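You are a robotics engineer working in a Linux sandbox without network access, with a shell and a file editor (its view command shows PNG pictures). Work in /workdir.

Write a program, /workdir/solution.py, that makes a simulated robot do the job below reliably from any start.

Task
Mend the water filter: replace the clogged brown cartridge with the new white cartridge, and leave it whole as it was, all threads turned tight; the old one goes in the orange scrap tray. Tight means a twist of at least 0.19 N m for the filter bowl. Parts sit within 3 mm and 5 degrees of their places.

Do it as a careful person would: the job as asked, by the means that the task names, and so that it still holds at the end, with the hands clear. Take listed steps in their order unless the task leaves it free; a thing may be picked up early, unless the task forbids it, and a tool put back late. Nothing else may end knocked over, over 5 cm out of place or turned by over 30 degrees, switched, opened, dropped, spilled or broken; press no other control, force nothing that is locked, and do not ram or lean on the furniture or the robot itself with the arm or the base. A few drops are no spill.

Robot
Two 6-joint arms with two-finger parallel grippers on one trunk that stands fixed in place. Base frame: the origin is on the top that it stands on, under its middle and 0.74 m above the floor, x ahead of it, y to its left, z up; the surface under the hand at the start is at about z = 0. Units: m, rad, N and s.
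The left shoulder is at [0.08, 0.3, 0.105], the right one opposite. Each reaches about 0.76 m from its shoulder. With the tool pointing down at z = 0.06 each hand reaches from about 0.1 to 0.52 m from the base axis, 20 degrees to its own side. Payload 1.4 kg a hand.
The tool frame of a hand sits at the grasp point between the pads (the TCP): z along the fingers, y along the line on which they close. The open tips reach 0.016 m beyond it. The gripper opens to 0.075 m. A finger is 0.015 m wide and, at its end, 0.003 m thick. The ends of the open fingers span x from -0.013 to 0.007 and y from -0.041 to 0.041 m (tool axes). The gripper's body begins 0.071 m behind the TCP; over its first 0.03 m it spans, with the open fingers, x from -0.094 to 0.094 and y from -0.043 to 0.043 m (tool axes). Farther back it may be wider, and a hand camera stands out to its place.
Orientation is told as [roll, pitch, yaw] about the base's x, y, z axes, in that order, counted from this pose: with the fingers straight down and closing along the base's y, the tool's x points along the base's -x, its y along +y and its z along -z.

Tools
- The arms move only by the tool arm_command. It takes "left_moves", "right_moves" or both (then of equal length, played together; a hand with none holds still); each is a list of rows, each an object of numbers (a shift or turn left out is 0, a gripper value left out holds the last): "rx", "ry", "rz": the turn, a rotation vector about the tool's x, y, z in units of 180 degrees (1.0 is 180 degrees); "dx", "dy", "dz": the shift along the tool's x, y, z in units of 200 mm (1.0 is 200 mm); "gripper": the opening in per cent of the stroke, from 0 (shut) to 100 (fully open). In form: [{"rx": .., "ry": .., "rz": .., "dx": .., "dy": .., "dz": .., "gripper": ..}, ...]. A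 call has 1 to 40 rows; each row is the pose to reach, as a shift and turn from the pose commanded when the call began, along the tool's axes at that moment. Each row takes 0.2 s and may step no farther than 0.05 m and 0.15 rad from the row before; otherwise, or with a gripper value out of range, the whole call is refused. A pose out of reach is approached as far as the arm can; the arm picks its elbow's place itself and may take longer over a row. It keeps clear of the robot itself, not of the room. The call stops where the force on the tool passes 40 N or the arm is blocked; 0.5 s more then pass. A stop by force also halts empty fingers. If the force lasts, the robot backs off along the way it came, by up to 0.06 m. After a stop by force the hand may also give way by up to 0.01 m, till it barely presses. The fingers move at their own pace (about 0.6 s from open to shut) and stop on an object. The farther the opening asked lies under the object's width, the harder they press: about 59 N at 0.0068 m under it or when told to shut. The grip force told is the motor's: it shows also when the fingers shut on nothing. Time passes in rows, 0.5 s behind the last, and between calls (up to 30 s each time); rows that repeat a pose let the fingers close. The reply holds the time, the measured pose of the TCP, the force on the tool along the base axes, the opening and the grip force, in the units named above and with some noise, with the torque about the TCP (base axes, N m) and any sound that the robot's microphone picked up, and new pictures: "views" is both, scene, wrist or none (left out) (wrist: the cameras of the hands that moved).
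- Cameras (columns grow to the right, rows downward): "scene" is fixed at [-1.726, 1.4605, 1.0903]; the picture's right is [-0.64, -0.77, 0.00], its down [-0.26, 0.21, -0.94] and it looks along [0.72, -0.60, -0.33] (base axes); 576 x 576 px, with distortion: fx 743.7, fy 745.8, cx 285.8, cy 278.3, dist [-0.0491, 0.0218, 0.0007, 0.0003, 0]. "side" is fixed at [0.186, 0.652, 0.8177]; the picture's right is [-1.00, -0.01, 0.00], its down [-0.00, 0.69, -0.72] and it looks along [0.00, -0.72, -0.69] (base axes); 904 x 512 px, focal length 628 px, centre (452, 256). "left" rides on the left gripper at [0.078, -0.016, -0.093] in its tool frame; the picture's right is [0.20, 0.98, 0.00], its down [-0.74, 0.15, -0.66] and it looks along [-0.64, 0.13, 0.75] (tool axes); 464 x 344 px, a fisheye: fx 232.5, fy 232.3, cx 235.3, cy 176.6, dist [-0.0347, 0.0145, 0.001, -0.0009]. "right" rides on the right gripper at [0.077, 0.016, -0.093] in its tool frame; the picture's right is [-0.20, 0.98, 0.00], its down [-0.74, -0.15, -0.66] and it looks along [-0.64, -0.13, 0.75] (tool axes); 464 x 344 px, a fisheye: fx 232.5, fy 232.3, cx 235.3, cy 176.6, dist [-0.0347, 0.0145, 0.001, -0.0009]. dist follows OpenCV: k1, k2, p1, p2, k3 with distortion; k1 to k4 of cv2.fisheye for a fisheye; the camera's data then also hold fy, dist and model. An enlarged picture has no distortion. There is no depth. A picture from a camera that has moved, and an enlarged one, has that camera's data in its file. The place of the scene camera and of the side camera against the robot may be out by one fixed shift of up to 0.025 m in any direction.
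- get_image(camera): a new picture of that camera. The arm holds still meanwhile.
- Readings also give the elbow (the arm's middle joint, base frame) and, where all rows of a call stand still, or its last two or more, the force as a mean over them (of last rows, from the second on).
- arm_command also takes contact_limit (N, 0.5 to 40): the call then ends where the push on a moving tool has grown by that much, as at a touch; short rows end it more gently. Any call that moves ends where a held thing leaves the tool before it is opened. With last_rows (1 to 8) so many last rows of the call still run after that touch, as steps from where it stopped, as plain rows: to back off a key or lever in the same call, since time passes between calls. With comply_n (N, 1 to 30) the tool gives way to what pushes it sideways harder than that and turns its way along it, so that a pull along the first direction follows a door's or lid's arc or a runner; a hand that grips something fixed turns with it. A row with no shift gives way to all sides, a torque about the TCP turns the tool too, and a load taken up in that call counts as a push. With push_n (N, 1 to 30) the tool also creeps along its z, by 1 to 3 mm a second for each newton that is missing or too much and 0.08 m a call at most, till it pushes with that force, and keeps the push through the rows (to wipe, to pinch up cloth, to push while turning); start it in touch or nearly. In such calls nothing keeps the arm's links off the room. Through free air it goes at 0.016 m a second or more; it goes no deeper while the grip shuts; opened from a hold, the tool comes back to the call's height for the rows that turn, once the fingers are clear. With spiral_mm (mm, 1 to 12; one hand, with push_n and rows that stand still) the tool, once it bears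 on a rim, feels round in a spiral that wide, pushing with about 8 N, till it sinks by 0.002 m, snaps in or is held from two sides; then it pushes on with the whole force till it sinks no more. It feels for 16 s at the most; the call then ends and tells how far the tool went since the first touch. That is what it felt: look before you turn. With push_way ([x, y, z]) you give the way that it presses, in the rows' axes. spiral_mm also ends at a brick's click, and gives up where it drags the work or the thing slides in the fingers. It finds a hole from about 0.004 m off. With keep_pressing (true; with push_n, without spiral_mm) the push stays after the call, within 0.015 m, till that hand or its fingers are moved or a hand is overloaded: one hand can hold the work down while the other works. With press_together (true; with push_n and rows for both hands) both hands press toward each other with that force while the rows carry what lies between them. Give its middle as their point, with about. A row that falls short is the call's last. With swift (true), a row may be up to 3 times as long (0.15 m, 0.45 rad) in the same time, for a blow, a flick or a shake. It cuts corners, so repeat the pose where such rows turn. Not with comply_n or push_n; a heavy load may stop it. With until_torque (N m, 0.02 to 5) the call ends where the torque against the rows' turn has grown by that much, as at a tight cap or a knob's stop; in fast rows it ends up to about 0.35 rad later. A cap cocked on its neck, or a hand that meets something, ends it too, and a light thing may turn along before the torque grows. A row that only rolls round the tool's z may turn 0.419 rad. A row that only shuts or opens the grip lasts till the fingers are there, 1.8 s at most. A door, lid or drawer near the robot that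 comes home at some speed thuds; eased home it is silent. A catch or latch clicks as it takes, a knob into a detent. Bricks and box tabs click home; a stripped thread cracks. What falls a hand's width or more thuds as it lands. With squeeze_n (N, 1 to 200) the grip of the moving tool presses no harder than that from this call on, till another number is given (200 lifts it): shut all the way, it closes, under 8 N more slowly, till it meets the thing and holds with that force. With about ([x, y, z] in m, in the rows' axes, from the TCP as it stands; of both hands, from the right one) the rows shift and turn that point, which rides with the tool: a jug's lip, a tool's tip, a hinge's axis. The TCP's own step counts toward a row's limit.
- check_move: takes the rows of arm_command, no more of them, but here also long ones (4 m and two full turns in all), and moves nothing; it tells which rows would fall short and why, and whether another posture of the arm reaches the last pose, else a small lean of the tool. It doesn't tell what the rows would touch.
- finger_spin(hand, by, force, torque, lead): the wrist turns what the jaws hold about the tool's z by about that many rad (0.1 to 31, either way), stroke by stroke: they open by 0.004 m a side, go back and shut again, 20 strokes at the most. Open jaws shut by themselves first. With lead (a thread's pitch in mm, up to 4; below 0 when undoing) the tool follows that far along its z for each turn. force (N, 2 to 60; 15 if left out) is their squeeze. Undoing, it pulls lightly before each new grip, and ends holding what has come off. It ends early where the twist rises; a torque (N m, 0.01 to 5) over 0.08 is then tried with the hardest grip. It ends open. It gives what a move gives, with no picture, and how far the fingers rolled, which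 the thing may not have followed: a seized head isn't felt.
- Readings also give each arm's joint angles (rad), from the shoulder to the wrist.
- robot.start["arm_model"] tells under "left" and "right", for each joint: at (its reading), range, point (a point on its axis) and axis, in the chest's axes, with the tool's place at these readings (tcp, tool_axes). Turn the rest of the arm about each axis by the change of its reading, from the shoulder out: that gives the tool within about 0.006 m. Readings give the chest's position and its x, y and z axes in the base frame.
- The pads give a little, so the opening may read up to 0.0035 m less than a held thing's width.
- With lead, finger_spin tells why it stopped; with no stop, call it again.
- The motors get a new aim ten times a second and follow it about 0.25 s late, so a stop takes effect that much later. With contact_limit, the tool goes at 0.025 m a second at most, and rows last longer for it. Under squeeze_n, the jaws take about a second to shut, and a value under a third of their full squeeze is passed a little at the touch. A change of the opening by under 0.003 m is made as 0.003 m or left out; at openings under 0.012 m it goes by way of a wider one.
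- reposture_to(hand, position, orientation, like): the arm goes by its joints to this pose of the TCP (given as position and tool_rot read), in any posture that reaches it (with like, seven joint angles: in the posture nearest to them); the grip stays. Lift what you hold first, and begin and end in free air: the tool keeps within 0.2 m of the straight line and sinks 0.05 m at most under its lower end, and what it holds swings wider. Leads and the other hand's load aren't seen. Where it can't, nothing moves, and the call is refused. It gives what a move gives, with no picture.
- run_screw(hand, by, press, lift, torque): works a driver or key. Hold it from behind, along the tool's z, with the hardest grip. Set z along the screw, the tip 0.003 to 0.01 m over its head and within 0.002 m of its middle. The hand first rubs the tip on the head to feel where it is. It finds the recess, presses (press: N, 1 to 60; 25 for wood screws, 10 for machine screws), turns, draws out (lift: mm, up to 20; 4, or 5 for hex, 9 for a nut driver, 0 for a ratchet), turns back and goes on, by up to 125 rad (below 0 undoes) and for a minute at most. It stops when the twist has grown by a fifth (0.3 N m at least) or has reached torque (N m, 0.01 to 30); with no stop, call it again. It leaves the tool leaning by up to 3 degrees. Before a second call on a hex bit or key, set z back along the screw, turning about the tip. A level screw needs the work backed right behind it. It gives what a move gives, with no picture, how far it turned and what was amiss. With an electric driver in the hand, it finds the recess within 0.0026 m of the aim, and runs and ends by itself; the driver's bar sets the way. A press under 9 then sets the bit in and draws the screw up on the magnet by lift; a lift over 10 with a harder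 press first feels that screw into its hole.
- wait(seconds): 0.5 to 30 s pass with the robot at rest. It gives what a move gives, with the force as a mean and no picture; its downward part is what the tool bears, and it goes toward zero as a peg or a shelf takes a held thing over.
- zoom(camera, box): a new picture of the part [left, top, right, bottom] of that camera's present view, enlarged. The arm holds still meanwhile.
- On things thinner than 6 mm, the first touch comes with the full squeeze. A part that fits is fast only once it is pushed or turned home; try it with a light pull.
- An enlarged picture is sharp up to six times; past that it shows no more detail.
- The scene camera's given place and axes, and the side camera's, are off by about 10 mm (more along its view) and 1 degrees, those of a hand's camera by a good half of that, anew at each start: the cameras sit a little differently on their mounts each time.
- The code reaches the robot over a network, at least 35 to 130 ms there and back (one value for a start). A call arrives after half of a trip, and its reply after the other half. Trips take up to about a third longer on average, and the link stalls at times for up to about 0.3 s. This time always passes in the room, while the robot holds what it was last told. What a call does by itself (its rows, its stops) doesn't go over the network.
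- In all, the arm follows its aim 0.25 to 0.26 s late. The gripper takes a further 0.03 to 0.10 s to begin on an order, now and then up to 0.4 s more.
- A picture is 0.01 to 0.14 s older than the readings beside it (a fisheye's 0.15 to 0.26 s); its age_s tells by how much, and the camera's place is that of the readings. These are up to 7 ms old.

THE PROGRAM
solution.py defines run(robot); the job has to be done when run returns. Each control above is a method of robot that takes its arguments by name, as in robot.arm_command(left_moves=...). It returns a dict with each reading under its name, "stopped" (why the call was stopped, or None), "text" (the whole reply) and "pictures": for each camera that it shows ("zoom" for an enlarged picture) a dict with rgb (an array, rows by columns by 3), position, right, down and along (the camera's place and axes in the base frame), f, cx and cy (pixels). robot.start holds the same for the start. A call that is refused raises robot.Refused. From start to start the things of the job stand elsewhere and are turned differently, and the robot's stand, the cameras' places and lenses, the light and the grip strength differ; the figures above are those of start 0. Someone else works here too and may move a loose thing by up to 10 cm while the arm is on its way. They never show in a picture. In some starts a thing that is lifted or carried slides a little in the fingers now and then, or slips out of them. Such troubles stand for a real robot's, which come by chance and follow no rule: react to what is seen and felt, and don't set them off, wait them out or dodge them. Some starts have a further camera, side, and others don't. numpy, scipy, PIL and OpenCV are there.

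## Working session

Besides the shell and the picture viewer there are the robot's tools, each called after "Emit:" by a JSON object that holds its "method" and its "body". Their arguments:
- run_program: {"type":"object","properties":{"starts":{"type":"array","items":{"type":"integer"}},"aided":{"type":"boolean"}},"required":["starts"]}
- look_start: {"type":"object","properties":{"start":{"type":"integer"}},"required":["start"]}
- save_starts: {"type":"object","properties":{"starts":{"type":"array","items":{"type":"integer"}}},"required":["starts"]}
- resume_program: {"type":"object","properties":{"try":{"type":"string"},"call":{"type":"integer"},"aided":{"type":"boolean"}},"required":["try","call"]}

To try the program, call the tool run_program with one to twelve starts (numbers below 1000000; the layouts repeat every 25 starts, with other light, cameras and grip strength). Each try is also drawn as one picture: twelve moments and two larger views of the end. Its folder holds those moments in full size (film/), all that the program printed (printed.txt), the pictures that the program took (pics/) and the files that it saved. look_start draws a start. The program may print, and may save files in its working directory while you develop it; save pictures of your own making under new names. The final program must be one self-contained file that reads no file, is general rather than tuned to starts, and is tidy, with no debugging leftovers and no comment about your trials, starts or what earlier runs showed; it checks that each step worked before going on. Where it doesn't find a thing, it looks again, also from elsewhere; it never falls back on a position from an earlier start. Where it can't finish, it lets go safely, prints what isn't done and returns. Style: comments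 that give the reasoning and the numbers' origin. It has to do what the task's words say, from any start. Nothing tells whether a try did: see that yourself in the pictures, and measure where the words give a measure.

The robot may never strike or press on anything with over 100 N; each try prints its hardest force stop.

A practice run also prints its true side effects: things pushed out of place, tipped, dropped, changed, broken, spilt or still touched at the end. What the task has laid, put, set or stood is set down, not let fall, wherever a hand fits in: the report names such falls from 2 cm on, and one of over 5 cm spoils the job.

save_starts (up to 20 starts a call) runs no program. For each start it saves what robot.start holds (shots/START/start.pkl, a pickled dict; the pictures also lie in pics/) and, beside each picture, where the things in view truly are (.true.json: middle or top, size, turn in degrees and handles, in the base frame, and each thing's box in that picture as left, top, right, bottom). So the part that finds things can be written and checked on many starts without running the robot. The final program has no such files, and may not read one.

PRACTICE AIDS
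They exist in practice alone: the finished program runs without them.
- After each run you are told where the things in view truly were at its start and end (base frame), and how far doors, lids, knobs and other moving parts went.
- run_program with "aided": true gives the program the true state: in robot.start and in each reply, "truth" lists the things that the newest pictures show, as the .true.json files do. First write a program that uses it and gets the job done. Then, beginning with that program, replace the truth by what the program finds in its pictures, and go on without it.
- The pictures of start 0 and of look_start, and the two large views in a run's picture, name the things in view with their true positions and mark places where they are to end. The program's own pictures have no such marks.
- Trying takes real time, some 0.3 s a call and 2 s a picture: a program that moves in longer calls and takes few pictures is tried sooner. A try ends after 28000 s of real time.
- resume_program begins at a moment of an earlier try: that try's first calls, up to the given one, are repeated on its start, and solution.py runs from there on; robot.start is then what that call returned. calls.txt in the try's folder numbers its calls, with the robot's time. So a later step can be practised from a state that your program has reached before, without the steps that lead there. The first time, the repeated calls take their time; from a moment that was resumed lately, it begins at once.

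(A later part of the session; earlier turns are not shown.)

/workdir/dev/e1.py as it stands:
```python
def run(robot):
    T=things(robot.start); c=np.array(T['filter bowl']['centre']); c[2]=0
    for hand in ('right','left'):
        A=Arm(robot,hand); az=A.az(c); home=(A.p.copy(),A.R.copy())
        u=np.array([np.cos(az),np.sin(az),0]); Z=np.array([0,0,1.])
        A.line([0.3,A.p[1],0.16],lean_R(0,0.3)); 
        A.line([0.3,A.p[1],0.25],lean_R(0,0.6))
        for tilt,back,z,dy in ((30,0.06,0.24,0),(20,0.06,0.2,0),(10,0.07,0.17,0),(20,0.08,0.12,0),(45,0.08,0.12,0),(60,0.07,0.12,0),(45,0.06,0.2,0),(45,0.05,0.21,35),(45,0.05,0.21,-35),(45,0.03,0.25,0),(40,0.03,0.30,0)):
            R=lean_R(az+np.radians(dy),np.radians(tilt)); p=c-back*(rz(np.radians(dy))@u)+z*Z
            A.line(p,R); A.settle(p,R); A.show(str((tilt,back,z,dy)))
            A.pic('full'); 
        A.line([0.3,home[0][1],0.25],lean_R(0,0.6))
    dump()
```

```bash
cd /workdir && cat src/p5.py src/p6.py
```

```text
# ------------------------------------------------------------------ search

CELL = 0.007
GRID = np.stack(np.meshgrid(np.arange(-0.35, 0.85, CELL), np.arange(-0.9, 0.9, CELL), [0.0], indexing="ij"), -1)[:, :, 0]


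def ramp(x, no, yes):
    return np.clip(2 * (x - no) / (yes - no) - 1, -1, 1)


def tints(view):
    """Brightness, blueness and redness. Shade and grain move bare wood along the first two only."""
    red, green, blue = np.log(cv2.GaussianBlur(view.rgb, (0, 0), 1).astype(np.float32) + 10).transpose(2, 0, 1)
    return green, blue - red, red + blue / 2 - 1.5 * green


def learn_table(arm, views):
    """Each camera has its own cast, so colours count from that of the table between the arms' feet."""
    patch = GRID[(abs(GRID[..., 0] - 0.13) < 0.1) & (abs(GRID[..., 1]) < 0.25)]
    samples = []
    for view in views:
        column, row = np.rint(view.project(patch[view.shows(patch)])).astype(int).T
        samples.append(np.stack(tints(view), -1)[row, column])
    arm.table_tint = np.median(np.vstack(samples), 0)


def colours(view):
    """How well each pixel fits each colour, from -1 to 1. The limits lie midway between measured values."""
    light, blueness, redness = tints(view)
    blueness, redness = blueness - view.arm.table_tint[1], redness - view.arm.table_tint[2]
    neutral = np.minimum(ramp(blueness, 0.15, 0.35), ramp(blueness, 0.85, 0.65))
    pale = np.minimum(neutral, ramp(light, 4.5, 5.0))
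    ink = cv2.blur(cv2.morphologyEx(light, cv2.MORPH_BLACKHAT, np.ones((13, 13))).clip(0, 0.5), (17, 17))
    return {"wood": np.minimum.reduce([ramp(blueness, 0.35, 0.15), ramp(redness, 0.14, 0.06), ramp(light, 3.8, 4.3)]),
            "grey": neutral, "white": pale, "blue": ramp(blueness, 0.5, 0.9), "green": ramp(redness, -0.15, -0.35),
            "orange": ramp(redness, 0.04, 0.14),
            "print": np.minimum(ramp(ink, 0.02, 0.07), cv2.blur(cv2.dilate(pale, np.ones((9, 9))), (9, 9)))}


def scan(view, pattern, turns):
    """How well a pattern of (colour, points, weight) fits the view at each turn and each cell of the table."""
    fits, layers = colours(view), {}
    score = np.zeros((len(turns),) + GRID.shape[:2], np.float32)
    for colour, points, weight in pattern:
        for z in np.unique(points[:, 2]):
            if z not in layers:
                layers[z] = view.project(GRID + z * UP).astype(np.float32), view.shows(GRID.reshape(-1, 3) + z * UP)
            layer = cv2.remap(fits[colour], layers[z][0], None, cv2.INTER_LINEAR) * layers[z][1].reshape(GRID.shape[:2])
            for k, turn in enumerate(turns):
                for shift in np.rint(points[points[:, 2] == z] @ yawed(turn).T / CELL).astype(int):
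                    score[k] += np.roll(layer, -shift[:2], (0, 1)) * (weight / len(points))
    return score


def peaks(score, turns, count):
    score = score.copy()
    for _ in range(count):
        k, i, j = np.unravel_index(score.argmax(), score.shape)
        yield float(score[k, i, j]), (GRID[i, j], yawed(turns[k]))
        score[:, max(i - 4, 0):i + 5, max(j - 4, 0):j + 5] = -1


def levelled(view, pose):
    """Where a thing stands, given that it is upright: its seeming lean is the camera's own."""
    level = rot(swing(pose[1][:, 2], UP))
    return (view.eye + level @ (pose[0] - view.eye)) * [1, 1, 0], level @ pose[1]


def search(view, thing, within=None):
    """Sights of a thing anywhere on the table, or within that far of its last place, each with a weight."""
    score = scan(view, thing.pattern(), thing.turns)
    if within:
        score[:, norm(GRID - thing.pose[0], axis=-1) > within] = -1
    found, shape = [], thing.shape()
    for colour_fit, pose in peaks(score, thing.turns, 2):
        if colour_fit < 0.35:
            break
        # The colours fix the thing's place in the picture. A camera that leans or sits
        # otherwise than it is read moves it along the line of sight.
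        ray = pose[0] + thing.pivot - view.eye
        slide = ray / min(ray[2], -0.2 * norm(ray))
        spread = np.hstack([0.04 * np.vstack([np.outer(slide, np.cross(LEVEL, ray)[:, 2]), LEVEL]),
                            0.007 * np.r_[slide, 0, 0, 0][:, None],
                            likely([2.2 * thing.step, 2.2 * thing.step, 0.002], [0.005, 0.005, 0.06])])
        sight = view.fit(shape, pose, spread, thing.pivot, thing.step)
        if sight.match > thing.least_match:
            found.append((colour_fit * sight.match**2 * sight.length / norm(ray), sight))
    return sorted(found, key=lambda pair: -pair[0])[:1]


def place_in(views, thing, within=None):
    """The place on which most of the views agree, or None. Single views are up to 0.04 out."""
    found = [(weight, levelled(view, sight.pose)) for view in views for weight, sight in search(view, thing, within)]
    if not found:
        return None
    weights, places = np.array([w for w, _ in found]), np.array([pose[0] for _, pose in found])
    yaws = np.array([bearing(pose[1][:, 0]) for _, pose in found])
    near = cdist(places, places) < 0.07
    weights = weights * near[np.argmax(near @ weights)]
    fold = 1 if thing.turns[-1] > np.pi else 2  # most things look the same after half a turn
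    return weights @ places / weights.sum(), yawed(np.angle(weights @ np.exp(1j * fold * yaws)) / fold)


# ---------------------------------------------------------------- planning

# A hold: how high over the underside of what is lifted the fingers pinch it, and how far they tilt.
Hold = namedtuple("Hold", "height tilt")
PINCH = np.array([0.0015, 0, 0.01])  # the point between the pads that goes on a part's axis, 0.007 from the tips
AMPLE, ENOUGH = 0.035, 0.01  # clearances
HANDS = "the two hands"  # where the brown cartridge and its mesh go to be parted


def grasp(hold, yaw):
    """The tool's pose from the middle of the underside of what it holds."""
    R = leaning(yaw, hold.tilt)
    return hold.height * UP - R @ PINCH, R


def holds(parts):
    """Ways to take these parts, the best first. A tilt lets the camera see under them."""
    if parts[0] is BOWL:  # high enough for the knob to clear the palm, low enough to reach over the stack
        height, tilts = 0.078, (30, 37, 24)
    elif parts[-1] is LOWER_MESH:  # with the tips off the cartridge, which has to come off or go on
        height, tilts = Pile(parts).level(LOWER_MESH) + 0.008, (0, 20, 35)
    elif len(parts) > 1:  # the pads bear on the wider mesh over the lowest cartridge
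        height, tilts = Pile(parts).level(RESIN if RESIN in parts else parts[0]) + 0.016, (30, 15, 42, 0)
    else:
        height, tilts = 0.012, (25, 10, 0, 36)
    return [Hold(height, tilt * DEG) for tilt in tilts]


def stand_off(parts, hold):
    """How far the hand draws back until its tips are 0.025 over the parts or beside them."""
    return min(0.06 / max(np.sin(hold.tilt), 0.01), (Pile(parts).top - hold.height + 0.039) / np.cos(hold.tilt))


def lift_of(parts, pile):
    """How far parts rise to come clear of a pile: the bowl has to pass the strainer's spigot at 0.155."""
    return 0.145 if parts[0] is BOWL and BASE in getattr(pile, "parts", ()) else 0.045


def openings(arm, target, bottom, hold, back, lift):
    """The yaws round a place, 9 degrees apart, and how clear the hand is at each as it comes, lifts and goes."""
    turns = np.arange(-126, 127, 9) * DEG
    p, R = grasp(hold, arm.azimuth(bottom) + turns)
    places = bottom + np.stack([p, backed((p, R), back / 2)[0], backed((p, R), back)[0], p + lift / 2 * UP, p + lift * UP])
    clear = arm.clearance(places, np.broadcast_to(R, places.shape + (3,)), target, FULL_OPENING).min(0)
    return arm.azimuth(bottom) + turns, np.minimum(clear, AMPLE) - 0.002 * abs(turns)


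def access(arm, target, bottom, parts, hold):
    """The clearance and the yaw with which an arm can best take or leave parts whose underside is at bottom."""
    yaws, clear = openings(arm, target, bottom, hold, stand_off(parts, hold), lift_of(parts, target))
    return clear.max(), yaws[clear.argmax()]


def seat_on(target, parts):
    """Where the underside of parts comes to lie on a pile or in the tray."""
    height = target.floor if isinstance(target, Tray) else Pile(target.parts + parts).level(parts[0])
    return target.pose[0] + height * UP


def ratchet(arms, pile):
    """The arm, hold and yaws for the widest clear strokes on the knob, in whole flats of 45 degrees."""
    choices = []
    for arm, tilt in itertools.product(arms, (36, 42, 30, 48)):
        hold = Hold(BOWL_CAP + 0.0105, tilt * DEG)
        yaws, clear = openings(arm, pile, pile.pose[0] + (BOWL_SEAT + 0.003) * UP, hold, 0.045, 0.015)
        for flats in (1, 2, 3):
            for first in range(len(yaws) - 5 * flats):
                least = clear[first:first + 5 * flats + 1].min()
                choices.append((least + 0.005 * flats * (least > ENOUGH), arm, hold, yaws[first], flats * 45 * DEG))
    score, *choice = max(choices, key=lambda c: c[0])
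    if score < ENOUGH:
        raise Trouble("neither hand can turn the knob")
    return choice


def meeting(arm):
    """Where an arm best holds the mesh level for the other to pull straight at the cartridge."""
    grid = np.array(list(itertools.product(np.arange(0.12, 0.3, 0.04), (0, -0.05, 0.05), (0.25, 0.3, 0.35), (0, -20, 20))))
    yaws = bearing(arm.other.foot - arm.foot) + grid[:, 3] * DEG
    clear = AMPLE * 2
    for hand, yaw in ((arm, yaws), (arm.other, yaws + np.pi)):
        for back in (0.02, 0.07, 0.12):
            pose = backed((grid[:, :3], leaning(yaw, 90 * DEG)), back)
            clear = np.minimum(clear, hand.clearance(*pose, HANDS, FULL_OPENING))
    k = np.argmax(clear - 0.02 * norm(grid[:, :3] - [0.18, 0, 0.28], axis=1) - 1e-4 * abs(grid[:, 3]))
    return backed((grid[k, :3], leaning(yaws[k], 90 * DEG)), 0.02), leaning(yaws[k] + np.pi, 90 * DEG)
```

```bash
cd /workdir && cat src/p7.py src/dev0.py dev/off.py
```

```text
# ----------------------------------------------------------------- the job

class Moved(Trouble):
    """A thing isn't where the plan had it, so the plan is made anew."""


# Where each hand looks from: (turn of the arm toward the middle, roll of the hand, reach).
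FIRST_LOOKS = [(0, 100), (55, 100), (55, -100), (0, -100), (-55, -100), (-55, 100)]
FURTHER_LOOKS = [(-28, 70, 0.32), (28, 70, 0.32), (80, 40), (80, -100), (28, -70, 0.32), (-28, -70, 0.32), (-85, 0)]


class Job:
    """Keeps track of where every part is, and picks each step from that. So a failed step can be taken up again."""

    def __init__(self, robot):
        self.robot, self.room = robot, fixtures()
        self.arms = [Arm(robot, side, self.room) for side in ("left", "right")]
        self.arms[0].other, self.arms[1].other = self.arms[::-1]
        self.filter, self.tray, self.leaflet = Pile(CLOGGED), Tray(), Leaflet()
        self.piles = [self.filter, Pile([WHITE])]  # all that stands; a held pile is with its arm
        self.screwed = True  # whether the bowl is screwed down
        self.thread = None  # how far it had to be turned to come off
        self.shunned = []  # places on the table that proved not to be free

    # ------------------------------------------------------------ seeing

    def place(self, thing, pose):
        thing.pose = pose
        self.room[thing] = thing.body()

    def pile_of(self, part):
        return next((pile for pile in self.piles if part in pile.parts), None)

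    def look(self, arm, at=None):
        view = View(arm, self.robot.get_image(camera=arm.side)["pictures"][arm.side])
        arm.pose = view.tool
        view.screens = [(pile.shape(), pile.pose) for pile in self.piles if at and pile is not at and pile.pose]
        return view

    def survey(self):
        """Lifts both hands over everything, measures the cameras' mounts and finds the things."""
        unmeasured = [arm for arm in self.arms if not measure_mount(arm, self.robot.start["pictures"][arm.side])]
        if play({arm: rise(arm) for arm in self.arms}):
            raise Trouble("a hand was stopped as it rose")
        feet = np.array([arm.foot[:2] for arm in self.arms])
        self.room["unseen"] = lambda X: np.maximum(X[..., 2] - 0.27, 0.2 - norm(X[..., None, :2] - feet, axis=-1).min(-1))
        views, missing = [], [self.leaflet, self.tray, *self.piles]
        for looks in (FIRST_LOOKS, FURTHER_LOOKS):
            for arm in self.arms:
                for view in self.tour(arm, looks):
                    if arm in unmeasured and measure_mount(arm, view.picture):
                        unmeasured.remove(arm)
                    views.append(view)
                learn_table(arm, [view for view in views if view.arm is arm])
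            for thing in missing:
                thing.pose = place_in(views, thing)
            missing = [thing for thing in missing if not thing.pose]
            if not missing:
                break
        if missing or unmeasured:
            raise Trouble(f"the {missing[0].name} wasn't found" if missing else "a camera doesn't show its fingers")
        del self.room["unseen"]
        for thing in (self.leaflet, self.tray, *self.piles):
            self.place(thing, thing.pose)

    def tour(self, arm, looks):
        for look in looks:
            try:
                arm.travel(arm.look_pose(*look))
            except Blocked:
                continue
            yield self.look(arm)
        self.rest(arm)

    def seek(self, thing):
        """Looks for a thing from high up, with whichever hands are free to roll."""
        for looks, arm in itertools.product((FIRST_LOOKS, FURTHER_LOOKS), self.arms):
            if not arm.held:
                self.rest(arm.other)
                pose = place_in(list(self.tour(arm, looks)), thing, 0.25)
                if pose:
                    return self.place(thing, pose)
        raise Trouble(f"the {thing.name} is nowhere to be seen")

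    def find(self, arm, thing):
        """The first close look at a thing: its pose as this arm's readings have it here."""
        view = self.look(arm, thing)
        if arm.held:
            view.screens.append((arm.held.shape(), compose(view.tool, arm.held.pose)))
        sight = view.fit(thing.shape(), thing.pose, likely([0.012, 0.012, 0.007], [0.05, 0.05, 0.03]), thing.pivot)
        if sight.match < thing.least_match:
            found = search(view, thing, 0.16)
            if not found:
                self.seek(thing)
                raise Moved(f"the {thing.name} wasn't in sight")
            sight = found[0][1]
        planned = thing.pose[0]
        self.place(thing, levelled(view, sight.pose))
        if norm(thing.pose[0] - planned) > 0.025:
            raise Moved(f"the {thing.name} stands {norm(thing.pose[0] - planned):.3f} m from where it was seen")
        return sight.pose

    def follow(self, view, thing, seen):
        """A thing's pose after a short move, in which the readings drift by a few mm."""
        for scale in (1, 3):
            sight = view.fit(thing.shape(), seen, scale * likely(0.003, 0.012), thing.pivot)
            if sight.match > 0.45:
                return sight.pose
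        raise Moved(f"the {thing.name} was lost from sight")

    def measure_load(self, view):
        """Updates how the load sits in the hand, as it may slide. The pads keep it in the middle and square."""
        held, pinch = view.arm.held, inverse(view.arm.held.pose)[0] + PINCH @ view.arm.held.pose[1]
        sights = [view.fit(held.shape(), compose(view.tool, held.pose),
                           likely([slide, 0.0007, slide], [0.015, swivel, 0.015], view.tool[1]), pinch)
                  for slide, swivel in ((0.0015, 0.02), (0.006, 0.12))]
        sight = sights[sights[1].match > sights[0].match + 0.06]
        if sight.match < 0.35:
            raise Trouble(f"the {held.name} can't be made out in the hand")
        held.pose = compose(inverse(view.tool), sight.pose)
        view.screens.append((held.shape(), sight.pose))

    # ---------------------------------------------------------- deciding

    def next_parts(self):
        """What to take next, or None when all is in place."""
        old, new, mesh = self.pile_of(BROWN), self.pile_of(WHITE), self.pile_of(LOWER_MESH)
        first = next((part for part in (BOWL, RESIN) if old and part in old.parts), None)
        if not first and mesh is not new and not any(self.can_press(arm, new.pose[0], new) > ENOUGH for arm in self.pressers()):
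            first = WHITE  # to where the mesh can be pressed on
        first = first or (BROWN if old else LOWER_MESH if mesh is not new else self.wanted())
        return first and self.pile_of(first).parts[self.pile_of(first).parts.index(first):]

    def wanted(self):
        return next((part for part in MENDED if part not in self.filter.parts), None)

    def pressers(self):
        """The arms that may hold the mesh: while the brown cartridge hangs on it, the other has to reach the tray."""
        if BROWN not in (self.pile_of(LOWER_MESH) or self.filter).parts:
            return self.arms
        return [arm for arm in self.arms if self.prospect(arm, [BROWN, LOWER_MESH], Hold(0, 0)) > ENOUGH]

    def can_press(self, arm, place, target):
        return access(arm, target, place + WHITE.height * UP, [LOWER_MESH], holds([LOWER_MESH])[0])[0]

    def destination(self, parts):
        """Where parts belong just now; None means anywhere on the table."""
        if BROWN in parts:
            return self.tray if len(parts) == 1 else HANDS if len(parts) == 2 else None
        if parts == [LOWER_MESH]:
            return self.pile_of(WHITE)
        return self.filter if parts[0] is self.wanted() and parts != [WHITE] and BROWN not in self.filter.parts else None

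    def prospect(self, arm, parts, hold):
        """The clearance with which an arm with this hold can bring parts to where they belong."""
        target = self.destination(parts)
        if hold.tilt and (target is HANDS or parts == [LOWER_MESH]):
            return -1.0  # the soft wrist bears a hard pull or push only along the fingers
        if target is HANDS:
            return max(self.prospect(arm.other, [BROWN], Hold(0.02, tilt * DEG)) for tilt in (0, 15))
        return access(arm, target, seat_on(target, parts), parts, hold)[0] if target else AMPLE

    def free_place(self, arm, parts, hold):
        """A place on the table for parts, out of the way, from which they can go on. Returns it with a yaw."""
        things = [self.tray, self.leaflet, *self.piles]
        # The table's edges aren't known, but it lies under all that stands on it, and between.
        edge = [thing.pose[0] + circle(0.6 * thing.reach, 0) for thing in things]
        edge += [hand.foot + circle(0.05, 0) for hand in self.arms] + [self.leaflet.pose[0] + Leaflet.corners[1:3] @ self.leaflet.pose[1].T]
        faces = ConvexHull(np.vstack(edge)[:, :2]).equations
        places = GRID[::4, ::4].reshape(-1, 3)
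        places = places[(places[:, :2] @ faces[:, :2].T + faces[:, 2]).max(1) < -0.035]
        bodies = [body for key, body in self.room.items() if key != "table"]
        bodies += [post(hand.foot, 0.05, 0.1) for hand in self.arms] + [post(place, 0.03, 0.1) for place in self.shunned]
        space = np.min([body(places + 0.005 * UP) for body in bodies], 0)
        # The filter and the white cartridge need the most space round them.
        busy = cdist(places, [pile.pose[0] for pile in self.piles]).min(1)
        merit = np.minimum(space, 0.1) + 0.5 * np.minimum(busy, 0.22) - 0.02 * norm(places - [0.2, 0, 0], axis=1)
        onward = [(hand, way) for hand in self.arms for way in holds(parts) if self.prospect(hand, parts, way) > ENOUGH]
        choices = []
        for k in np.argsort(-merit):
            clear, yaw = access(arm, "place", places[k], parts, hold) if space[k] > 0.06 else (-1, 0)
            if clear > ENOUGH and parts == [WHITE]:
                clear = min(clear, max(self.can_press(hand, places[k], "place") for hand in self.pressers() or self.arms))
            elif clear > ENOUGH and onward and self.destination(parts):
                clear = min(clear, max(access(hand, "place", places[k], parts, way)[0] for hand, way in onward))
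            choices.append((clear, places[k], yaw))
            if clear > AMPLE - 0.005:
                break
        clear, place, yaw = max(choices, key=lambda choice: choice[0])
        if clear < ENOUGH:
            raise Trouble(f"there is no free place for the {parts[0].name}")
        return place, yaw

    def step(self):
        """Does the next thing. Returns True once the filter is whole and tight."""
        loaded = sorted((arm for arm in self.arms if arm.held), key=lambda arm: BROWN not in arm.held.parts)
        if loaded:
            return self.deliver(loaded[0])
        parts = self.next_parts()
        if not parts:
            self.tighten()
            return True
        return self.unscrew() if self.screwed else self.fetch(parts)

    def fetch(self, parts):
        """Takes parts with an arm that can also deliver them, or else with one that can bring them nearer."""
        pile, choices = self.pile_of(parts[0]), []
        for arm in self.arms:
            for rank, hold in enumerate(holds(parts)):
                clear, yaw = access(arm, pile, pile.pose[0] + pile.level(parts[0]) * UP, parts, hold)
                if clear > 0:
                    both = min(clear, self.prospect(arm, parts, hold))
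                    choices.append(((both > ENOUGH, (both if both > ENOUGH else clear) - 0.002 * rank), arm, hold, yaw))
        if not choices:
            raise Trouble(f"neither hand gets at the {parts[0].name}")
        self.take(pile, parts, *max(choices, key=lambda choice: choice[0])[1:])

    def deliver(self, arm):
        parts, hold = arm.held.parts, arm.hold
        target = self.destination(parts)
        if not target or self.prospect(arm, parts, hold) < ENOUGH / 2:
            return self.set_aside(arm)
        if target is HANDS:
            return self.pull_apart(arm)
        yaw = access(arm, target, seat_on(target, parts), parts, hold)[1]
        return self.scrap(arm, yaw) if target is self.tray else self.stack(arm, target, yaw)


# DEV ONLY
import pickle, time
np.set_printoptions(precision=4, suppress=True, linewidth=200)
CALLS=[]; LOG=[]
_play=play
def play(moves, gripper=None, **options):
    r=_play(moves,gripper,**options)
    for a in moves: CALLS.append(dict(side=a.side,aim=a.aim,pose=a.pose,F=a.force,T=a.torque,gap=a.gap,stop=r,n=len(moves[a])))
    return r
def dump(): pickle.dump(dict(calls=CALLS,log=LOG),open('log.pkl','wb'))
import sys,json,glob,pickle,time
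def use(*fs):
    for f in fs: exec(compile(open(f'/workdir/src/{f}.py').read(),f,'exec'),globals())
def truth(s):
    T={}
    for f in glob.glob(f'/workdir/shots/{s%25}/pics/*.true.json'):
        for t in json.load(open(f))['things']:
            if 'centre' in t: T[t['name']]=(np.array(t['centre'][:2]+[0.]),np.radians(t['yaw']))
    return dict(filter=T['filter bowl'],white=T['white cartridge'],tray=T['orange scrap tray'],leaflet=T['filter leaflet'])
class Fake:
    def __init__(s,n): s.start=pickle.load(open(f'/workdir/shots/{n}/start.pkl','rb'))
from PIL import Image
def up(rgb,k): return np.ascontiguousarray(cv2.resize(rgb,None,fx=k,fy=k,interpolation=cv2.INTER_CUBIC if k>1 else cv2.INTER_AREA))
def sheet(ims,cols,f='/workdir/pics/m.png'):
    h=max(i.shape[0] for i in ims); w=max(i.shape[1] for i in ims); W=np.zeros((h*((len(ims)+cols-1)//cols),w*cols,3),np.uint8)
    for n,i in enumerate(ims): W[n//cols*h:n//cols*h+i.shape[0],n%cols*w:n%cols*w+i.shape[1]]=i
    Image.fromarray(W).save(f)
import numpy as np
np.set_printoptions(precision=4,suppress=True,linewidth=200)
class Mock(Fake):
    """perfect kinematics, blank pictures"""
    class Refused(Exception): pass
    def __init__(s,n):
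        super().__init__(n); s.t=0; s.calls=0
        s.P={k:(np.array(s.start[k+'_position'],float),Rotation.from_euler('xyz',s.start[k+'_tool_rot']).as_matrix()@DOWN) for k in('left','right')}; s.G={k:.075 for k in s.P}
    def reply(s):
        r=dict(stopped=None,text='',t=s.t,pictures={})
        for k,(p,R) in s.P.items(): r.update({k+'_position':p,k+'_tool_rot':Rotation.from_matrix(R@DOWN).as_euler('xyz'),k+'_ft_force':[0,0,0],k+'_torque':[0,0,0],k+'_finger_gap':s.G[k]})
        return r
    def arm_command(s,**kw):
        s.calls+=1; n=0
        for k in s.P:
            rows=kw.get(k+'_moves')
            if not rows: continue
            assert len(rows)<=40; a=last=s.P[k]; n=len(rows)
            for r in rows:
                P=compose(a,(np.array([r.get(x,0) for x in('dx','dy','dz')])*.2,rot(np.array([r.get(x,0) for x in('rx','ry','rz')])*np.pi)))
                assert norm(P[0]-last[0])<=.05 and norm(rotvec(P[1]@last[1].T))<=.15,('step',norm(P[0]-last[0]),norm(rotvec(P[1]@last[1].T))); last=P
                if 'gripper' in r: s.G[k]=r['gripper']*.00075
            s.P[k]=last
        s.t+=.2*n+.7
        return s.reply()
    def check_move(s,**kw): return dict(text='every row is in reach')
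    def get_image(s,camera): return dict(pictures={camera:s.start['pictures'][camera]},text='')
    def wait(s,seconds): return s.reply()
def mkarms(s):
    m=Mock(s); room=fixtures(); arms=[Arm(m,h,room) for h in ('left','right')]; arms[0].other,arms[1].other=arms[::-1]; return m,room,arms
def dots(im,uv,k=1,col=(255,255,0),r=12):
    for u in uv: cv2.circle(im,tuple(np.round(((u+0.5)*k-0.5)*16).astype(int)),r,col,-1,cv2.LINE_AA,4)
    return im
def overlay(v,shape,pose,im=None,k=1,col=(255,255,0),step=.003):
    im=up(v.rgb,k) if im is None else im
    return dots(im,v.outline(shape,pose,np.zeros(3),step)[0],k,col)
def maskim(v):
    g=np.stack(np.meshgrid(np.linspace(-1.1,1.1,400),np.linspace(-.8,.8,300)),-1).reshape(-1,2); t=norm(g,axis=1)[:,None]
    X=v.eye+np.c_[g/t*np.sin(t),np.cos(t)]@v.axes.T; sh=v.shows(X); im=v.rgb.copy(); uv=np.rint(v.project(X[~sh])).astype(int)
    ok=(uv>=0).all(1)&(uv<[464,344]).all(1); uv=uv[ok][::3]; im[uv[:,1],uv[:,0]]=(0,255,255); return im
```

View /workdir/start0/pics/000_side.png

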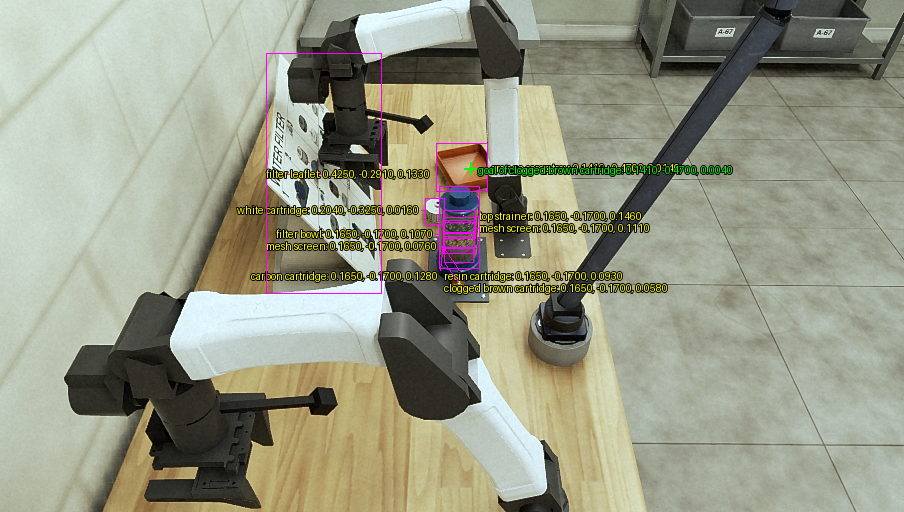

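```bash
cd /workdir && ls runs/012_start6 runs/012_start6/pics runs/013_start6 runs/013_start6/pics | head -80; cat src/e1.py | head -60; cat shots/0/pics/000_side.true.json | head -c 3000
```

```text
runs/012_start6:
calls.txt
film
film.png
log.pkl
pics
printed.txt
solution.py

runs/012_start6/pics:
198_scene.json
198_scene.png
203_zoom.json
203_zoom.png
205_scene.json
205_scene.png
207_scene.json
207_scene.png
210_scene.json
210_scene.png
216_zoom.json
216_zoom.png
218_scene.json
218_scene.png
220_scene.json
220_scene.png
223_scene.json
223_scene.png
229_zoom.json
229_zoom.png
231_scene.json
231_scene.png
233_scene.json
233_scene.png
236_scene.json
236_scene.png
242_zoom.json
242_zoom.png
244_scene.json
244_scene.png
246_scene.json
246_scene.png
249_scene.json
249_scene.png

runs/013_start6:
calls.txt
film
film.png
log.pkl
pics
printed.txt
solution.py

runs/013_start6/pics:
198_scene.json
198_scene.png
206_zoom.json
206_zoom.png
209_scene.json
209_scene.png
216_zoom.json
216_zoom.png
218_scene.json
218_scene.png
225_zoom.json
225_zoom.png
227_scene.json
227_scene.png
228_zoom.json
228_zoom.png
231_scene.json
231_scene.png
238_zoom.json
238_zoom.png
240_scene.json
240_scene.png
241_zoom.json
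241_zoom.png
244_scene.json
def run(robot):
    t0=time.time()
    room=fixtures(); arms=[Arm(robot,s,room) for s in ('left','right')]; arms[0].other,arms[1].other=arms[::-1]
    def snap():
        for a in arms:
            r=robot.get_image(camera=a.side); LOG.append(dict(side=a.side,pose=a.pose,pic=r['pictures'][a.side],gap=a.gap))
    for a in arms: LOG.append(dict(side=a.side,pose=a.pose,pic=robot.start['pictures'][a.side],gap=a.gap))
    mv={a:rise(a) for a in arms}
    assert all(a.reaches(mv[a]) for a in arms); play(mv)
    st={a:np.array([a.azimuth(a.aim[0]),0,norm((a.aim[0]-a.foot)[:2])]) for a in arms}
    def go(az,roll):
        g=np.array([az*DEG,roll*DEG,0.26]); mv={}
        for a in arms:
            n=int(max(abs(g-st[a])/[.055,.09,.02]))+1
            ps=[look_pose(a,*(st[a]+(g-st[a])*k/n)) for k in range(1,n+1)]
            mv[a]=a.line(ps[0])+ps[1:]; st[a]=g
        ok=[a.reaches(mv[a]) for a in arms]; assert all(ok),(az,roll,ok)
        play(mv)
    go(0,0)
    for az,roll in ((-55,100),(0,100),(55,100),(55,-100),(0,-100),(-55,-100)):
        go(az,roll); snap()
    go(0,0); snap()
    dump(); print('real',t0,time.time()-t0)
{"time_s": 0.0, "things": [{"name": "white cartridge", "centre": [0.204, -0.325, 0.016], "size": [0.052, 0.052, 0.032], "yaw": 175.0, "tilt": 0, "foot_top_z": [0.0, 0.032], "box": [425, 198, 444, 224]}, {"name": "mesh screen", "centre": [0.165, -0.17, 0.076], "size": [0.055, 0.055, 0.017], "yaw": -90.0, "tilt": 0, "foot_top_z": [0.067, 0.084], "box": [443, 236, 474, 253]}, {"name": "resin cartridge", "centre": [0.165, -0.17, 0.093], "size": [0.052, 0.052, 0.032], "yaw": -90.0, "tilt": 0, "foot_top_z": [0.077, 0.109], "box": [444, 232, 474, 248]}, {"name": "mesh screen", "centre": [0.165, -0.17, 0.111], "size": [0.055, 0.055, 0.017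], "yaw": -90.0, "tilt": 0, "foot_top_z": [0.102, 0.119], "box": [443, 220, 475, 238]}, {"name": "carbon cartridge", "centre": [0.165, -0.17, 0.128], "size": [0.052, 0.052, 0.032], "yaw": -90.0, "tilt": 0, "foot_top_z": [0.112, 0.144], "box": [444, 217, 474, 233]}, {"name": "top strainer", "centre": [0.165, -0.17, 0.146], "size": [0.055, 0.055, 0.018], "yaw": -90.0, "tilt": 0, "foot_top_z": [0.137, 0.155], "box": [443, 210, 475, 222]}, {"name": "filter bowl", "centre": [0.165, -0.17, 0.107], "size": [0.068, 0.068, 0.145], "yaw": -90.0, "tilt": 0, "foot_top_z": [0.034, 0.18], "box": [439, 186, 479, 268]}, {"name": "clogged brown cartridge", "centre": [0.165, -0.17, 0.058], "size": [0.052, 0.052, 0.032], "yaw": -90.0, "tilt": 0, "foot_top_z": [0.042, 0.074], "box": [444, 247, 473, 262]}, {"name": "orange scrap tray", "top": [0.141, -0.47, 0.004], "size": [0.116, 0.096], "yaw": -70.0}, {"name": "filter leaflet", "centre": [0.425, -0.291, 0.133], "size": [0.42, 0.193, 0.265], "yaw": -81.0, "tilt": 0, "foot_top_z": [0.0, 0.265], "box": [266, 53, 381, 293]}, {"name": "orange scrap tray", "centre": [0.141, -0.47, 0.014], "size": [0.13, 0.11, 0.028], "yaw": -70.0, "tilt": 0, "foot_top_z": [0.0, 0.028], "box": [436, 143, 487, 191]}]}
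```

View /workdir/runs/013_start6/film.png

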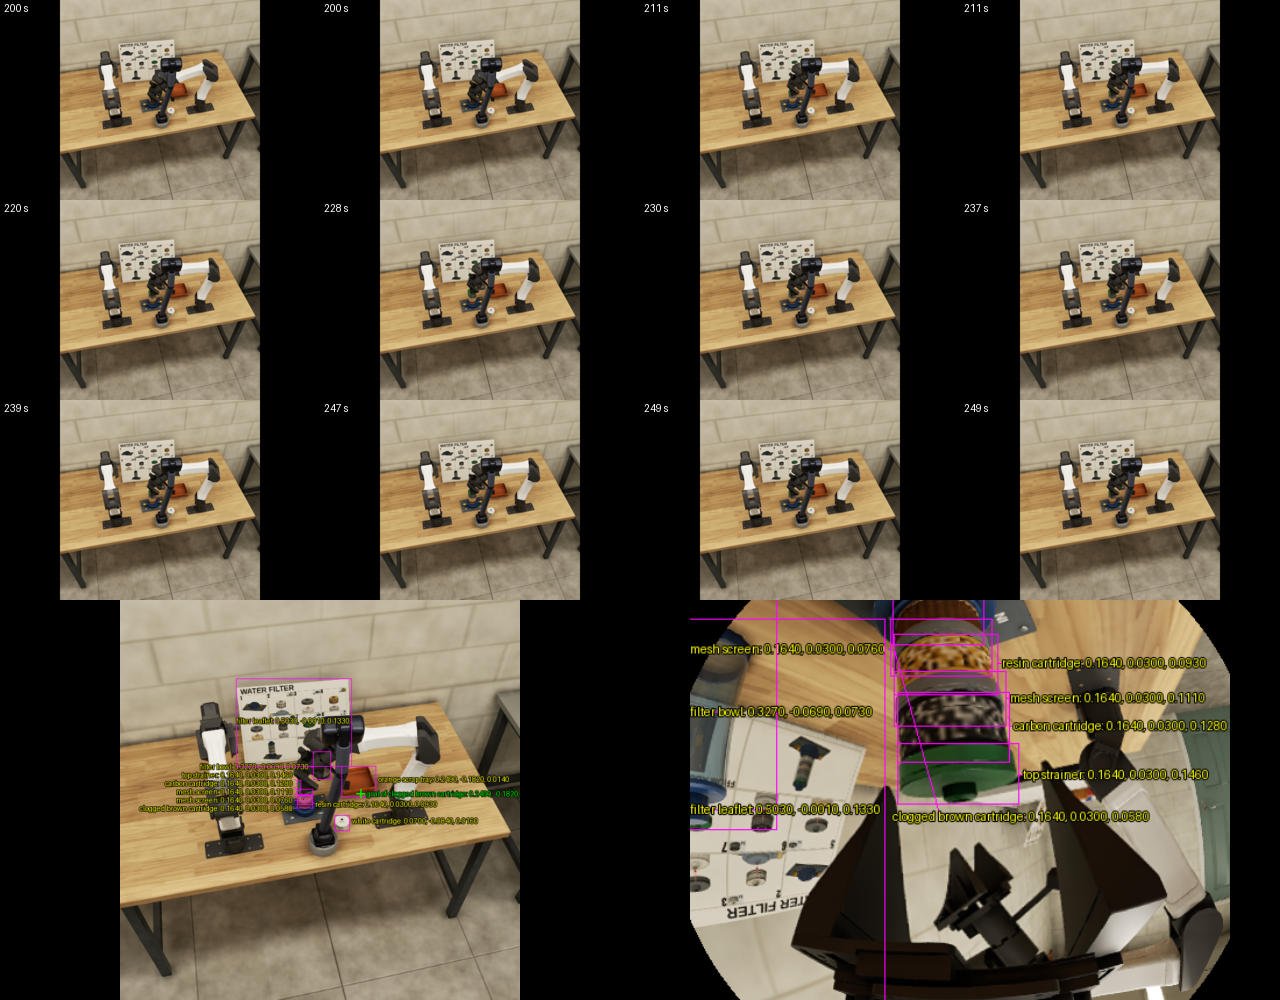

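```bash
cd /workdir && cat runs/013_start6/printed.txt | head -70; tail -60 runs/013_start6/solution.py; ls pics | head -50
```

```text
shut 0.174 t 209.8 p [0.1637 0.0235 0.1721] cmd-p [-0.3  1.   2. ] cmd-R [ 0.3  0.1 -0.6] F [0.1 0.  0.2] T [-0.03  0.02  0.01] gap 0.0316 0.1 
   Z clog(165 29 58 t0 y-90) mesh(165 29 76 t0 y-90) resi(165 29 93 t0 y-91) mesh(165 29 111 t0 y-91) carb(164 30 128 t0 y-91) top (164 30 146 t0 y-91)
shut 0.171 t 219.0 p [0.1643 0.0256 0.1718] cmd-p [0.3 1.2 1.4] cmd-R [ 0.3 -0.  -0.3] F [0.9 2.1 1.4] T [-0.1  -0.02  0.02] gap 0.0297 0.1 
   Z clog(165 29 58 t0 y-90) mesh(165 29 76 t0 y-90) resi(165 29 93 t0 y-91) mesh(165 29 111 t0 y-91) carb(164 30 128 t0 y-91) top (164 30 146 t0 y-91)
shut 0.168 t 226.7 p [0.1656 0.0257 0.1682] cmd-p [-1.4  2.6  1.6] cmd-R [ 0.6  0.3 -0.1] F [-0.1 -0.9  0.2] T [-0.02 -0.03  0.  ] gap 0.0532 9.4 
up t 227.7 p [0.1658 0.0279 0.1753] cmd-p [-1.6  0.4  1.5] cmd-R [-0.1  0.5 -0.3] F [-0.3 -2.3 -3.4] T [ 0.04 -0.04  0.03] gap 0.0532 9.0 
   Z clog(165 31 58 t0 y-91) mesh(165 31 76 t0 y-91) resi(164 31 93 t0 y-92) mesh(164 31 111 t0 y-92) carb(162 36 136 t2 y-97) top (162 36 154 t2 y-97)
   Z clog(165 31 58 t0 y-91) mesh(165 31 76 t0 y-91) resi(164 31 93 t0 y-92) mesh(164 31 111 t0 y-92) carb(164 30 128 t0 y-97) top (164 30 146 t0 y-97)
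shut 0.165 t 236.3 p [0.1645 0.0258 0.1659] cmd-p [-1.2  1.2  1.6] cmd-R [ 0.3  0.5 -0.2] F [1.5 2.9 1.7] T [-0.04  0.05  0.01] gap 0.0535 8.2 
up t 237.2 p [0.1652 0.0277 0.1742] cmd-p [-1.9 -0.7  0.3] cmd-R [-0.4  0.7 -0.2] F [-1.3 -1.1 -2.6] T [ 0.01 -0.06 -0.01] gap 0.0535 8.5 
   Z clog(164 31 58 t0 y-91) mesh(164 31 76 t0 y-91) resi(164 31 93 t0 y-92) mesh(164 31 111 t0 y-92) carb(161 33 137 t2 y-97) top (160 33 155 t2 y-97)
   Z clog(164 30 58 t0 y-91) mesh(164 30 76 t0 y-91) resi(164 31 93 t0 y-92) mesh(164 31 111 t0 y-92) carb(164 30 128 t0 y-97) top (164 30 146 t0 y-97)
shut 0.162 t 245.9 p [0.1649 0.0262 0.1629] cmd-p [-0.3  1.8  0.5] cmd-R [ 0.4  0.2 -0.4] F [ 0.  -0.8 -0.2] T [-0.05 -0.02  0.05] gap 0.0535 11.2 
up t 246.8 p [0.1658 0.0278 0.1699] cmd-p [-1.2  0.2  0.5] cmd-R [-0.2  0.5 -0.4] F [ 0.8 -1.2 -3. ] T [0.04 0.   0.02] gap 0.0535 11.7 
   Z clog(164 31 58 t0 y-91) mesh(164 31 76 t0 y-91) resi(164 31 93 t0 y-92) mesh(164 31 111 t0 y-92) carb(162 34 135 t1 y-98) top (161 34 153 t1 y-98)
   Z clog(164 30 58 t0 y-91) mesh(164 30 76 t0 y-91) resi(164 30 93 t0 y-92) mesh(164 30 111 t0 y-92) carb(164 30 128 t0 y-98) top (164 30 146 t0 y-98)
    def line(s,p,R=None,step=0.025,turn=0.1,**kw):
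        p=np.array(p,float); R=s.cR if R is None else R
        w=rotvec(R@s.cR.T); n=max(1,int(np.ceil(max(np.linalg.norm(p-s.cp)/step,np.linalg.norm(w)/turn))))
        return s.rows([(s.cp+(p-s.cp)*k/n,rot(w*k/n)@s.cR) for k in range(1,n+1)],**kw)
    def settle(s,p,R,n=3):
        for _ in range(n):
            e=p-s.p; w=rotvec(R@s.R.T)
            if np.linalg.norm(e)<0.0006 and np.linalg.norm(w)<0.006: break
            s.line(s.cp+0.8*e,rot(0.8*w)@s.cR)
    def grip(s,g,**kw): return s.rows([(s.cp,s.cR)],grip=g,**kw)
    def az(s,p): return np.arctan2(p[1]-s.kin.base[1],p[0]-s.kin.base[0])
    def pic(s,tag='',box=None):
        r=s.robot.get_image(camera=s.hand) if box is None else s.robot.zoom(camera=s.hand,box=box)
        P=r['pictures'][s.hand if box is None else 'zoom']
        LOG.append(dict(tag=tag,pic=P,p=s.p,R=s.R,q=s.q,gap=s.gap,hand=s.hand,truth=r.get('truth')))
        return P
def things(r):
    T={}
    for t in sorted([t for t in r['truth'] if 'centre' in t],key=lambda t:t['centre'][2]):
        T[t['name']+('2' if t['name'] in T else '')]=t
    return T
def zoom_at(robot,cam,x,rad,tag=''):
    p=robot.start['pictures'][cam]
    d=np.array(x)-p['position']; z=d@p['along']; a=np.array([d@p['right'],d@p['down']])/z
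    if 'dist' in p: r2=a@a; a=a*(1+p['dist'][0]*r2+p['dist'][1]*r2*r2)
    u,v=p['cx']+p['f']*a[0],p['cy']+p['f']*a[1]; r=rad*p['f']/z
    H,W=p['rgb'].shape[:2]
    r=robot.zoom(camera=cam,box=[int(max(0,u-r)),int(max(0,v-r)),int(min(W-1,u+r)),int(min(H-1,v+r))])
    LOG.append(dict(tag=tag,pic=r['pictures']['zoom'],cam=cam,truth=r.get('truth')))
    return r
def truth(robot,names=None,tag=''):
    T=things(robot.get_image(camera='scene'))
    print('  TRUTH',tag,'; '.join('%s %s yaw %s tilt %s'%(n,t['centre'],t['yaw'],t['tilt']) for n,t in T.items() if names is None or any(k in n for k in names)))
    return T
def dump(): pickle.dump(LOG,open('log.pkl','wb'))
def resume(robot,s=6):
    S=pickle.load(open(f'/workdir/shots/{s}/start.pkl','rb'))
    robot.start['pictures']=S['pictures']; robot.start['arm_model']=S['arm_model']
    r=robot.wait(seconds=0.5); robot.start.update({k:v for k,v in r.items() if k!='pictures'})
def zs(robot,N=('clog','mesh','resin','carb','top')):
    T=things(robot.get_image(camera='scene'))
    print('   Z',' '.join('%s(%d %d %d t%d y%d)'%(n[:4],*np.round(np.array(t['centre'])*1000),t['tilt'],t['yaw']) for n,t in T.items() if any(k in n for k in N)))
    return T
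def turn(A,c,ang,pitch=0.0,n=None,**kw):
    n=n or int(np.ceil(abs(ang)/0.12)); p0,R0=A.cp.copy(),A.cR.copy()
    return A.rows([(c+rz(ang*k/n)@(p0-c)+Z*pitch*ang*k/n/2/np.pi,rz(ang*k/n)@R0) for k in range(1,n+1)],**kw)
def run(robot):
    resume(robot)
    c=np.array([0.165,0.03,0])
    A=Arm(robot,'right'); A.cp+=np.array([-0.9,0.3,0.3])/1000
    p0,R0=A.p.copy(),A.R.copy()
    for z in (0.174,0.171,0.168,0.165,0.162):
        p=np.r_[p0[:2],z]; A.line(p,R0); A.settle(p,R0,3)
        A.grip(40,squeeze_n=10); A.grip(40); A.show('shut %.3f'%z); A.pic('shut',[150,60,310,220])
        if A.gap>0.045:
            cp=A.cp.copy()
            A.line(A.cp+0.007*Z); A.show('up'); zs(robot); A.pic('up',[150,60,310,220])
            A.line(cp-0.001*Z)
        A.grip(100); zs(robot)
    dump()
m.png
scenes_a.png
scenes_b.png
scenes_c.png
sides.png
z.png
```

```bash
cd /workdir && ls runs/003_start19/pics runs/004_start0/pics runs/003_start2/pics runs/010_start6/pics runs/011_start6/pics| head -90; cat runs/010_start6/printed.txt | cut -c1-220 | head -40
```

```text
runs/003_start19/pics:
000_left.json
000_left.png
000_right.json
000_right.png
000_scene.json
000_scene.png
000_side.json
000_side.png
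001_zoom.json
001_zoom.png
002_zoom.json
002_zoom.png
003_zoom.json
003_zoom.png

runs/003_start2/pics:
000_left.json
000_left.png
000_right.json
000_right.png
000_scene.json
000_scene.png
000_side.json
000_side.png
001_zoom.json
001_zoom.png
002_zoom.json
002_zoom.png
003_zoom.json
003_zoom.png

runs/004_start0/pics:
000_left.json
000_left.png
000_right.json
000_right.png
000_scene.json
000_scene.png
000_side.json
000_side.png
001_zoom.json
001_zoom.png
002_zoom.json
002_zoom.png
003_zoom.json
003_zoom.png
051_left.json
051_left.png
052_zoom.json
052_zoom.png
053_zoom.json
053_zoom.png

runs/010_start6/pics:
197_scene.json
197_scene.png
200_scene.json
200_scene.png
201_zoom.json
201_zoom.png
202_zoom.json
202_zoom.png
204_scene.json
204_scene.png
206_scene.json
206_scene.png
208_scene.json
208_scene.png
210_scene.json
210_scene.png
211_zoom.json
211_zoom.png
212_zoom.json
212_zoom.png
213_zoom.json
213_zoom.png
215_scene.json
215_scene.png
220_scene.json
220_scene.png
221_zoom.json
221_zoom.png
223_scene.json
223_scene.png
224_zoom.json
224_zoom.png
225_zoom.json
225_zoom.png
227_scene.json
shut t 203.3 p [0.1658 0.0254 0.0892] cmd-p [-2.5  0.4 -0.7] cmd-R [0.  0.5 0.1] F [ 0.8 -0.3 -0.1] T [ 0.01 -0.03 -0.02] gap 0.054 26.0 
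  TRUTH  clogged brown cartridge [0.164, 0.03, 0.058] yaw -91.0 tilt 0; mesh screen [0.164, 0.03, 0.076] yaw -91.0 tilt 0; resin cartridge [0.164, 0.03, 0.093] yaw -91.0 tilt 0; mesh screen2 [0.164, 0.03, 0.111] yaw -91.
up t 204.4 p [0.1662 0.0253 0.0917] cmd-p [-2.9  0.5  1.8] cmd-R [0.2 0.5 0.1] F [ 0.8  0.4 -4.3] T [ 0.08 -0.01 -0.06] gap 0.054 25.7 
  TRUTH  clogged brown cartridge [0.164, 0.03, 0.06] yaw -91.0 tilt 0; mesh screen [0.164, 0.03, 0.078] yaw -91.0 tilt 0; resin cartridge [0.164, 0.03, 0.095] yaw -91.0 tilt 0; mesh screen2 [0.164, 0.03, 0.113] yaw -91.0
up t 205.6 p [0.1659 0.0252 0.0947] cmd-p [-2.6  0.6  3.8] cmd-R [ 0.4  0.3 -0.1] F [-0.2 -0.4 -3. ] T [ 0.04 -0.04  0.  ] gap 0.054 25.3 
  TRUTH  clogged brown cartridge [0.163, 0.029, 0.063] yaw -91.0 tilt 1; mesh screen [0.163, 0.03, 0.081] yaw -91.0 tilt 1; resin cartridge [0.163, 0.029, 0.098] yaw -91.0 tilt 1; mesh screen2 [0.163, 0.03, 0.116] yaw -9
up t 206.5 p [0.1653 0.0241 0.0997] cmd-p [-2.   1.7  3.8] cmd-R [ 0.6  0.1 -0.1] F [-0.4 -0.1 -4. ] T [ 0.01 -0.04  0.  ] gap 0.054 26.3 
  TRUTH  clogged brown cartridge [0.162, 0.028, 0.068] yaw -91.0 tilt 1; mesh screen [0.162, 0.029, 0.086] yaw -91.0 tilt 1; resin cartridge [0.163, 0.029, 0.103] yaw -91.0 tilt 1; mesh screen2 [0.163, 0.029, 0.121] yaw 
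up t 207.4 p [0.1644 0.0241 0.1049] cmd-p [-1.1  1.7  3.6] cmd-R [ 0.6  0.1 -0.3] F [ 0.5  0.5 -4.3] T [ 0.04 -0.03 -0.03] gap 0.054 25.6 
  TRUTH  clogged brown cartridge [0.162, 0.028, 0.073] yaw -91.0 tilt 1; mesh screen [0.162, 0.028, 0.091] yaw -91.0 tilt 1; resin cartridge [0.162, 0.028, 0.108] yaw -91.0 tilt 1; mesh screen2 [0.162, 0.028, 0.126] yaw 
there t 210.3 p [0.2866 0.0451 0.1054] cmd-p [3.4 4.9 3.1] cmd-R [ 1.2 -0.6 -0.5] F [-2.5 -2.9 -3.3] T [-0.07  0.06  0.02] gap 0.054 25.6 
  TRUTH  clogged brown cartridge [0.285, 0.05, 0.076] yaw -106.0 tilt 1; mesh screen [0.285, 0.051, 0.093] yaw -106.0 tilt 1; resin cartridge [0.285, 0.051, 0.111] yaw -106.0 tilt 1; mesh screen2 [0.286, 0.051, 0.128] ya
low t 214.5 p [0.2953 0.0582 0.0411] cmd-p [-17.9 -24.1 -24.4] cmd-R [-6.5  5.3 -0.8] F [-1.7 -3.6 12.8] T [ 0.12 -0.22  0.06] gap 0.054 25.5 
  TRUTH  clogged brown cartridge [0.297, 0.064, 0.016] yaw -107.0 tilt 0; mesh screen [0.297, 0.064, 0.034] yaw -107.0 tilt 0; resin cartridge [0.297, 0.063, 0.051] yaw -107.0 tilt 0; mesh screen2 [0.297, 0.063, 0.069] y
 t 215.5 p [0.2949 0.0584 0.0406] cmd-p [-17.5 -24.3 -25.9] cmd-R [-6.4  5.3 -0.7] F [-3.1 -5.3 18.1] T [ 0.02 -0.16  0.09] gap 0.054 25.5 
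  TRUTH  clogged brown cartridge [0.297, 0.064, 0.016] yaw -107.0 tilt 0; mesh screen [0.297, 0.064, 0.034] yaw -107.0 tilt 0; resin cartridge [0.297, 0.063, 0.051] yaw -107.0 tilt 0; mesh screen2 [0.297, 0.063, 0.069] y
open t 216.9 p [0.2893 0.0501 0.0294] cmd-p [-11.9 -16.  -14.7] cmd-R [-4.3  3.2 -0.2] F [1.6 1.  9.2] T [-0.03  0.07 -0.01] gap 0.0748 0.0 
  TRUTH  clogged brown cartridge [0.297, 0.064, 0.016] yaw -107.0 tilt 0; mesh screen [0.297, 0.064, 0.034] yaw -107.0 tilt 0; resin cartridge [0.297, 0.063, 0.051] yaw -107.0 tilt 1; mesh screen2 [0.296, 0.063, 0.069] y
  TRUTH  clogged brown cartridge [0.297, 0.064, 0.016] yaw -107.0 tilt 0; mesh screen [0.297, 0.064, 0.034] yaw -107.0 tilt 0; resin cartridge [0.298, 0.064, 0.051] yaw -107.0 tilt 0; mesh screen2 [0.298, 0.064, 0.069] y
```

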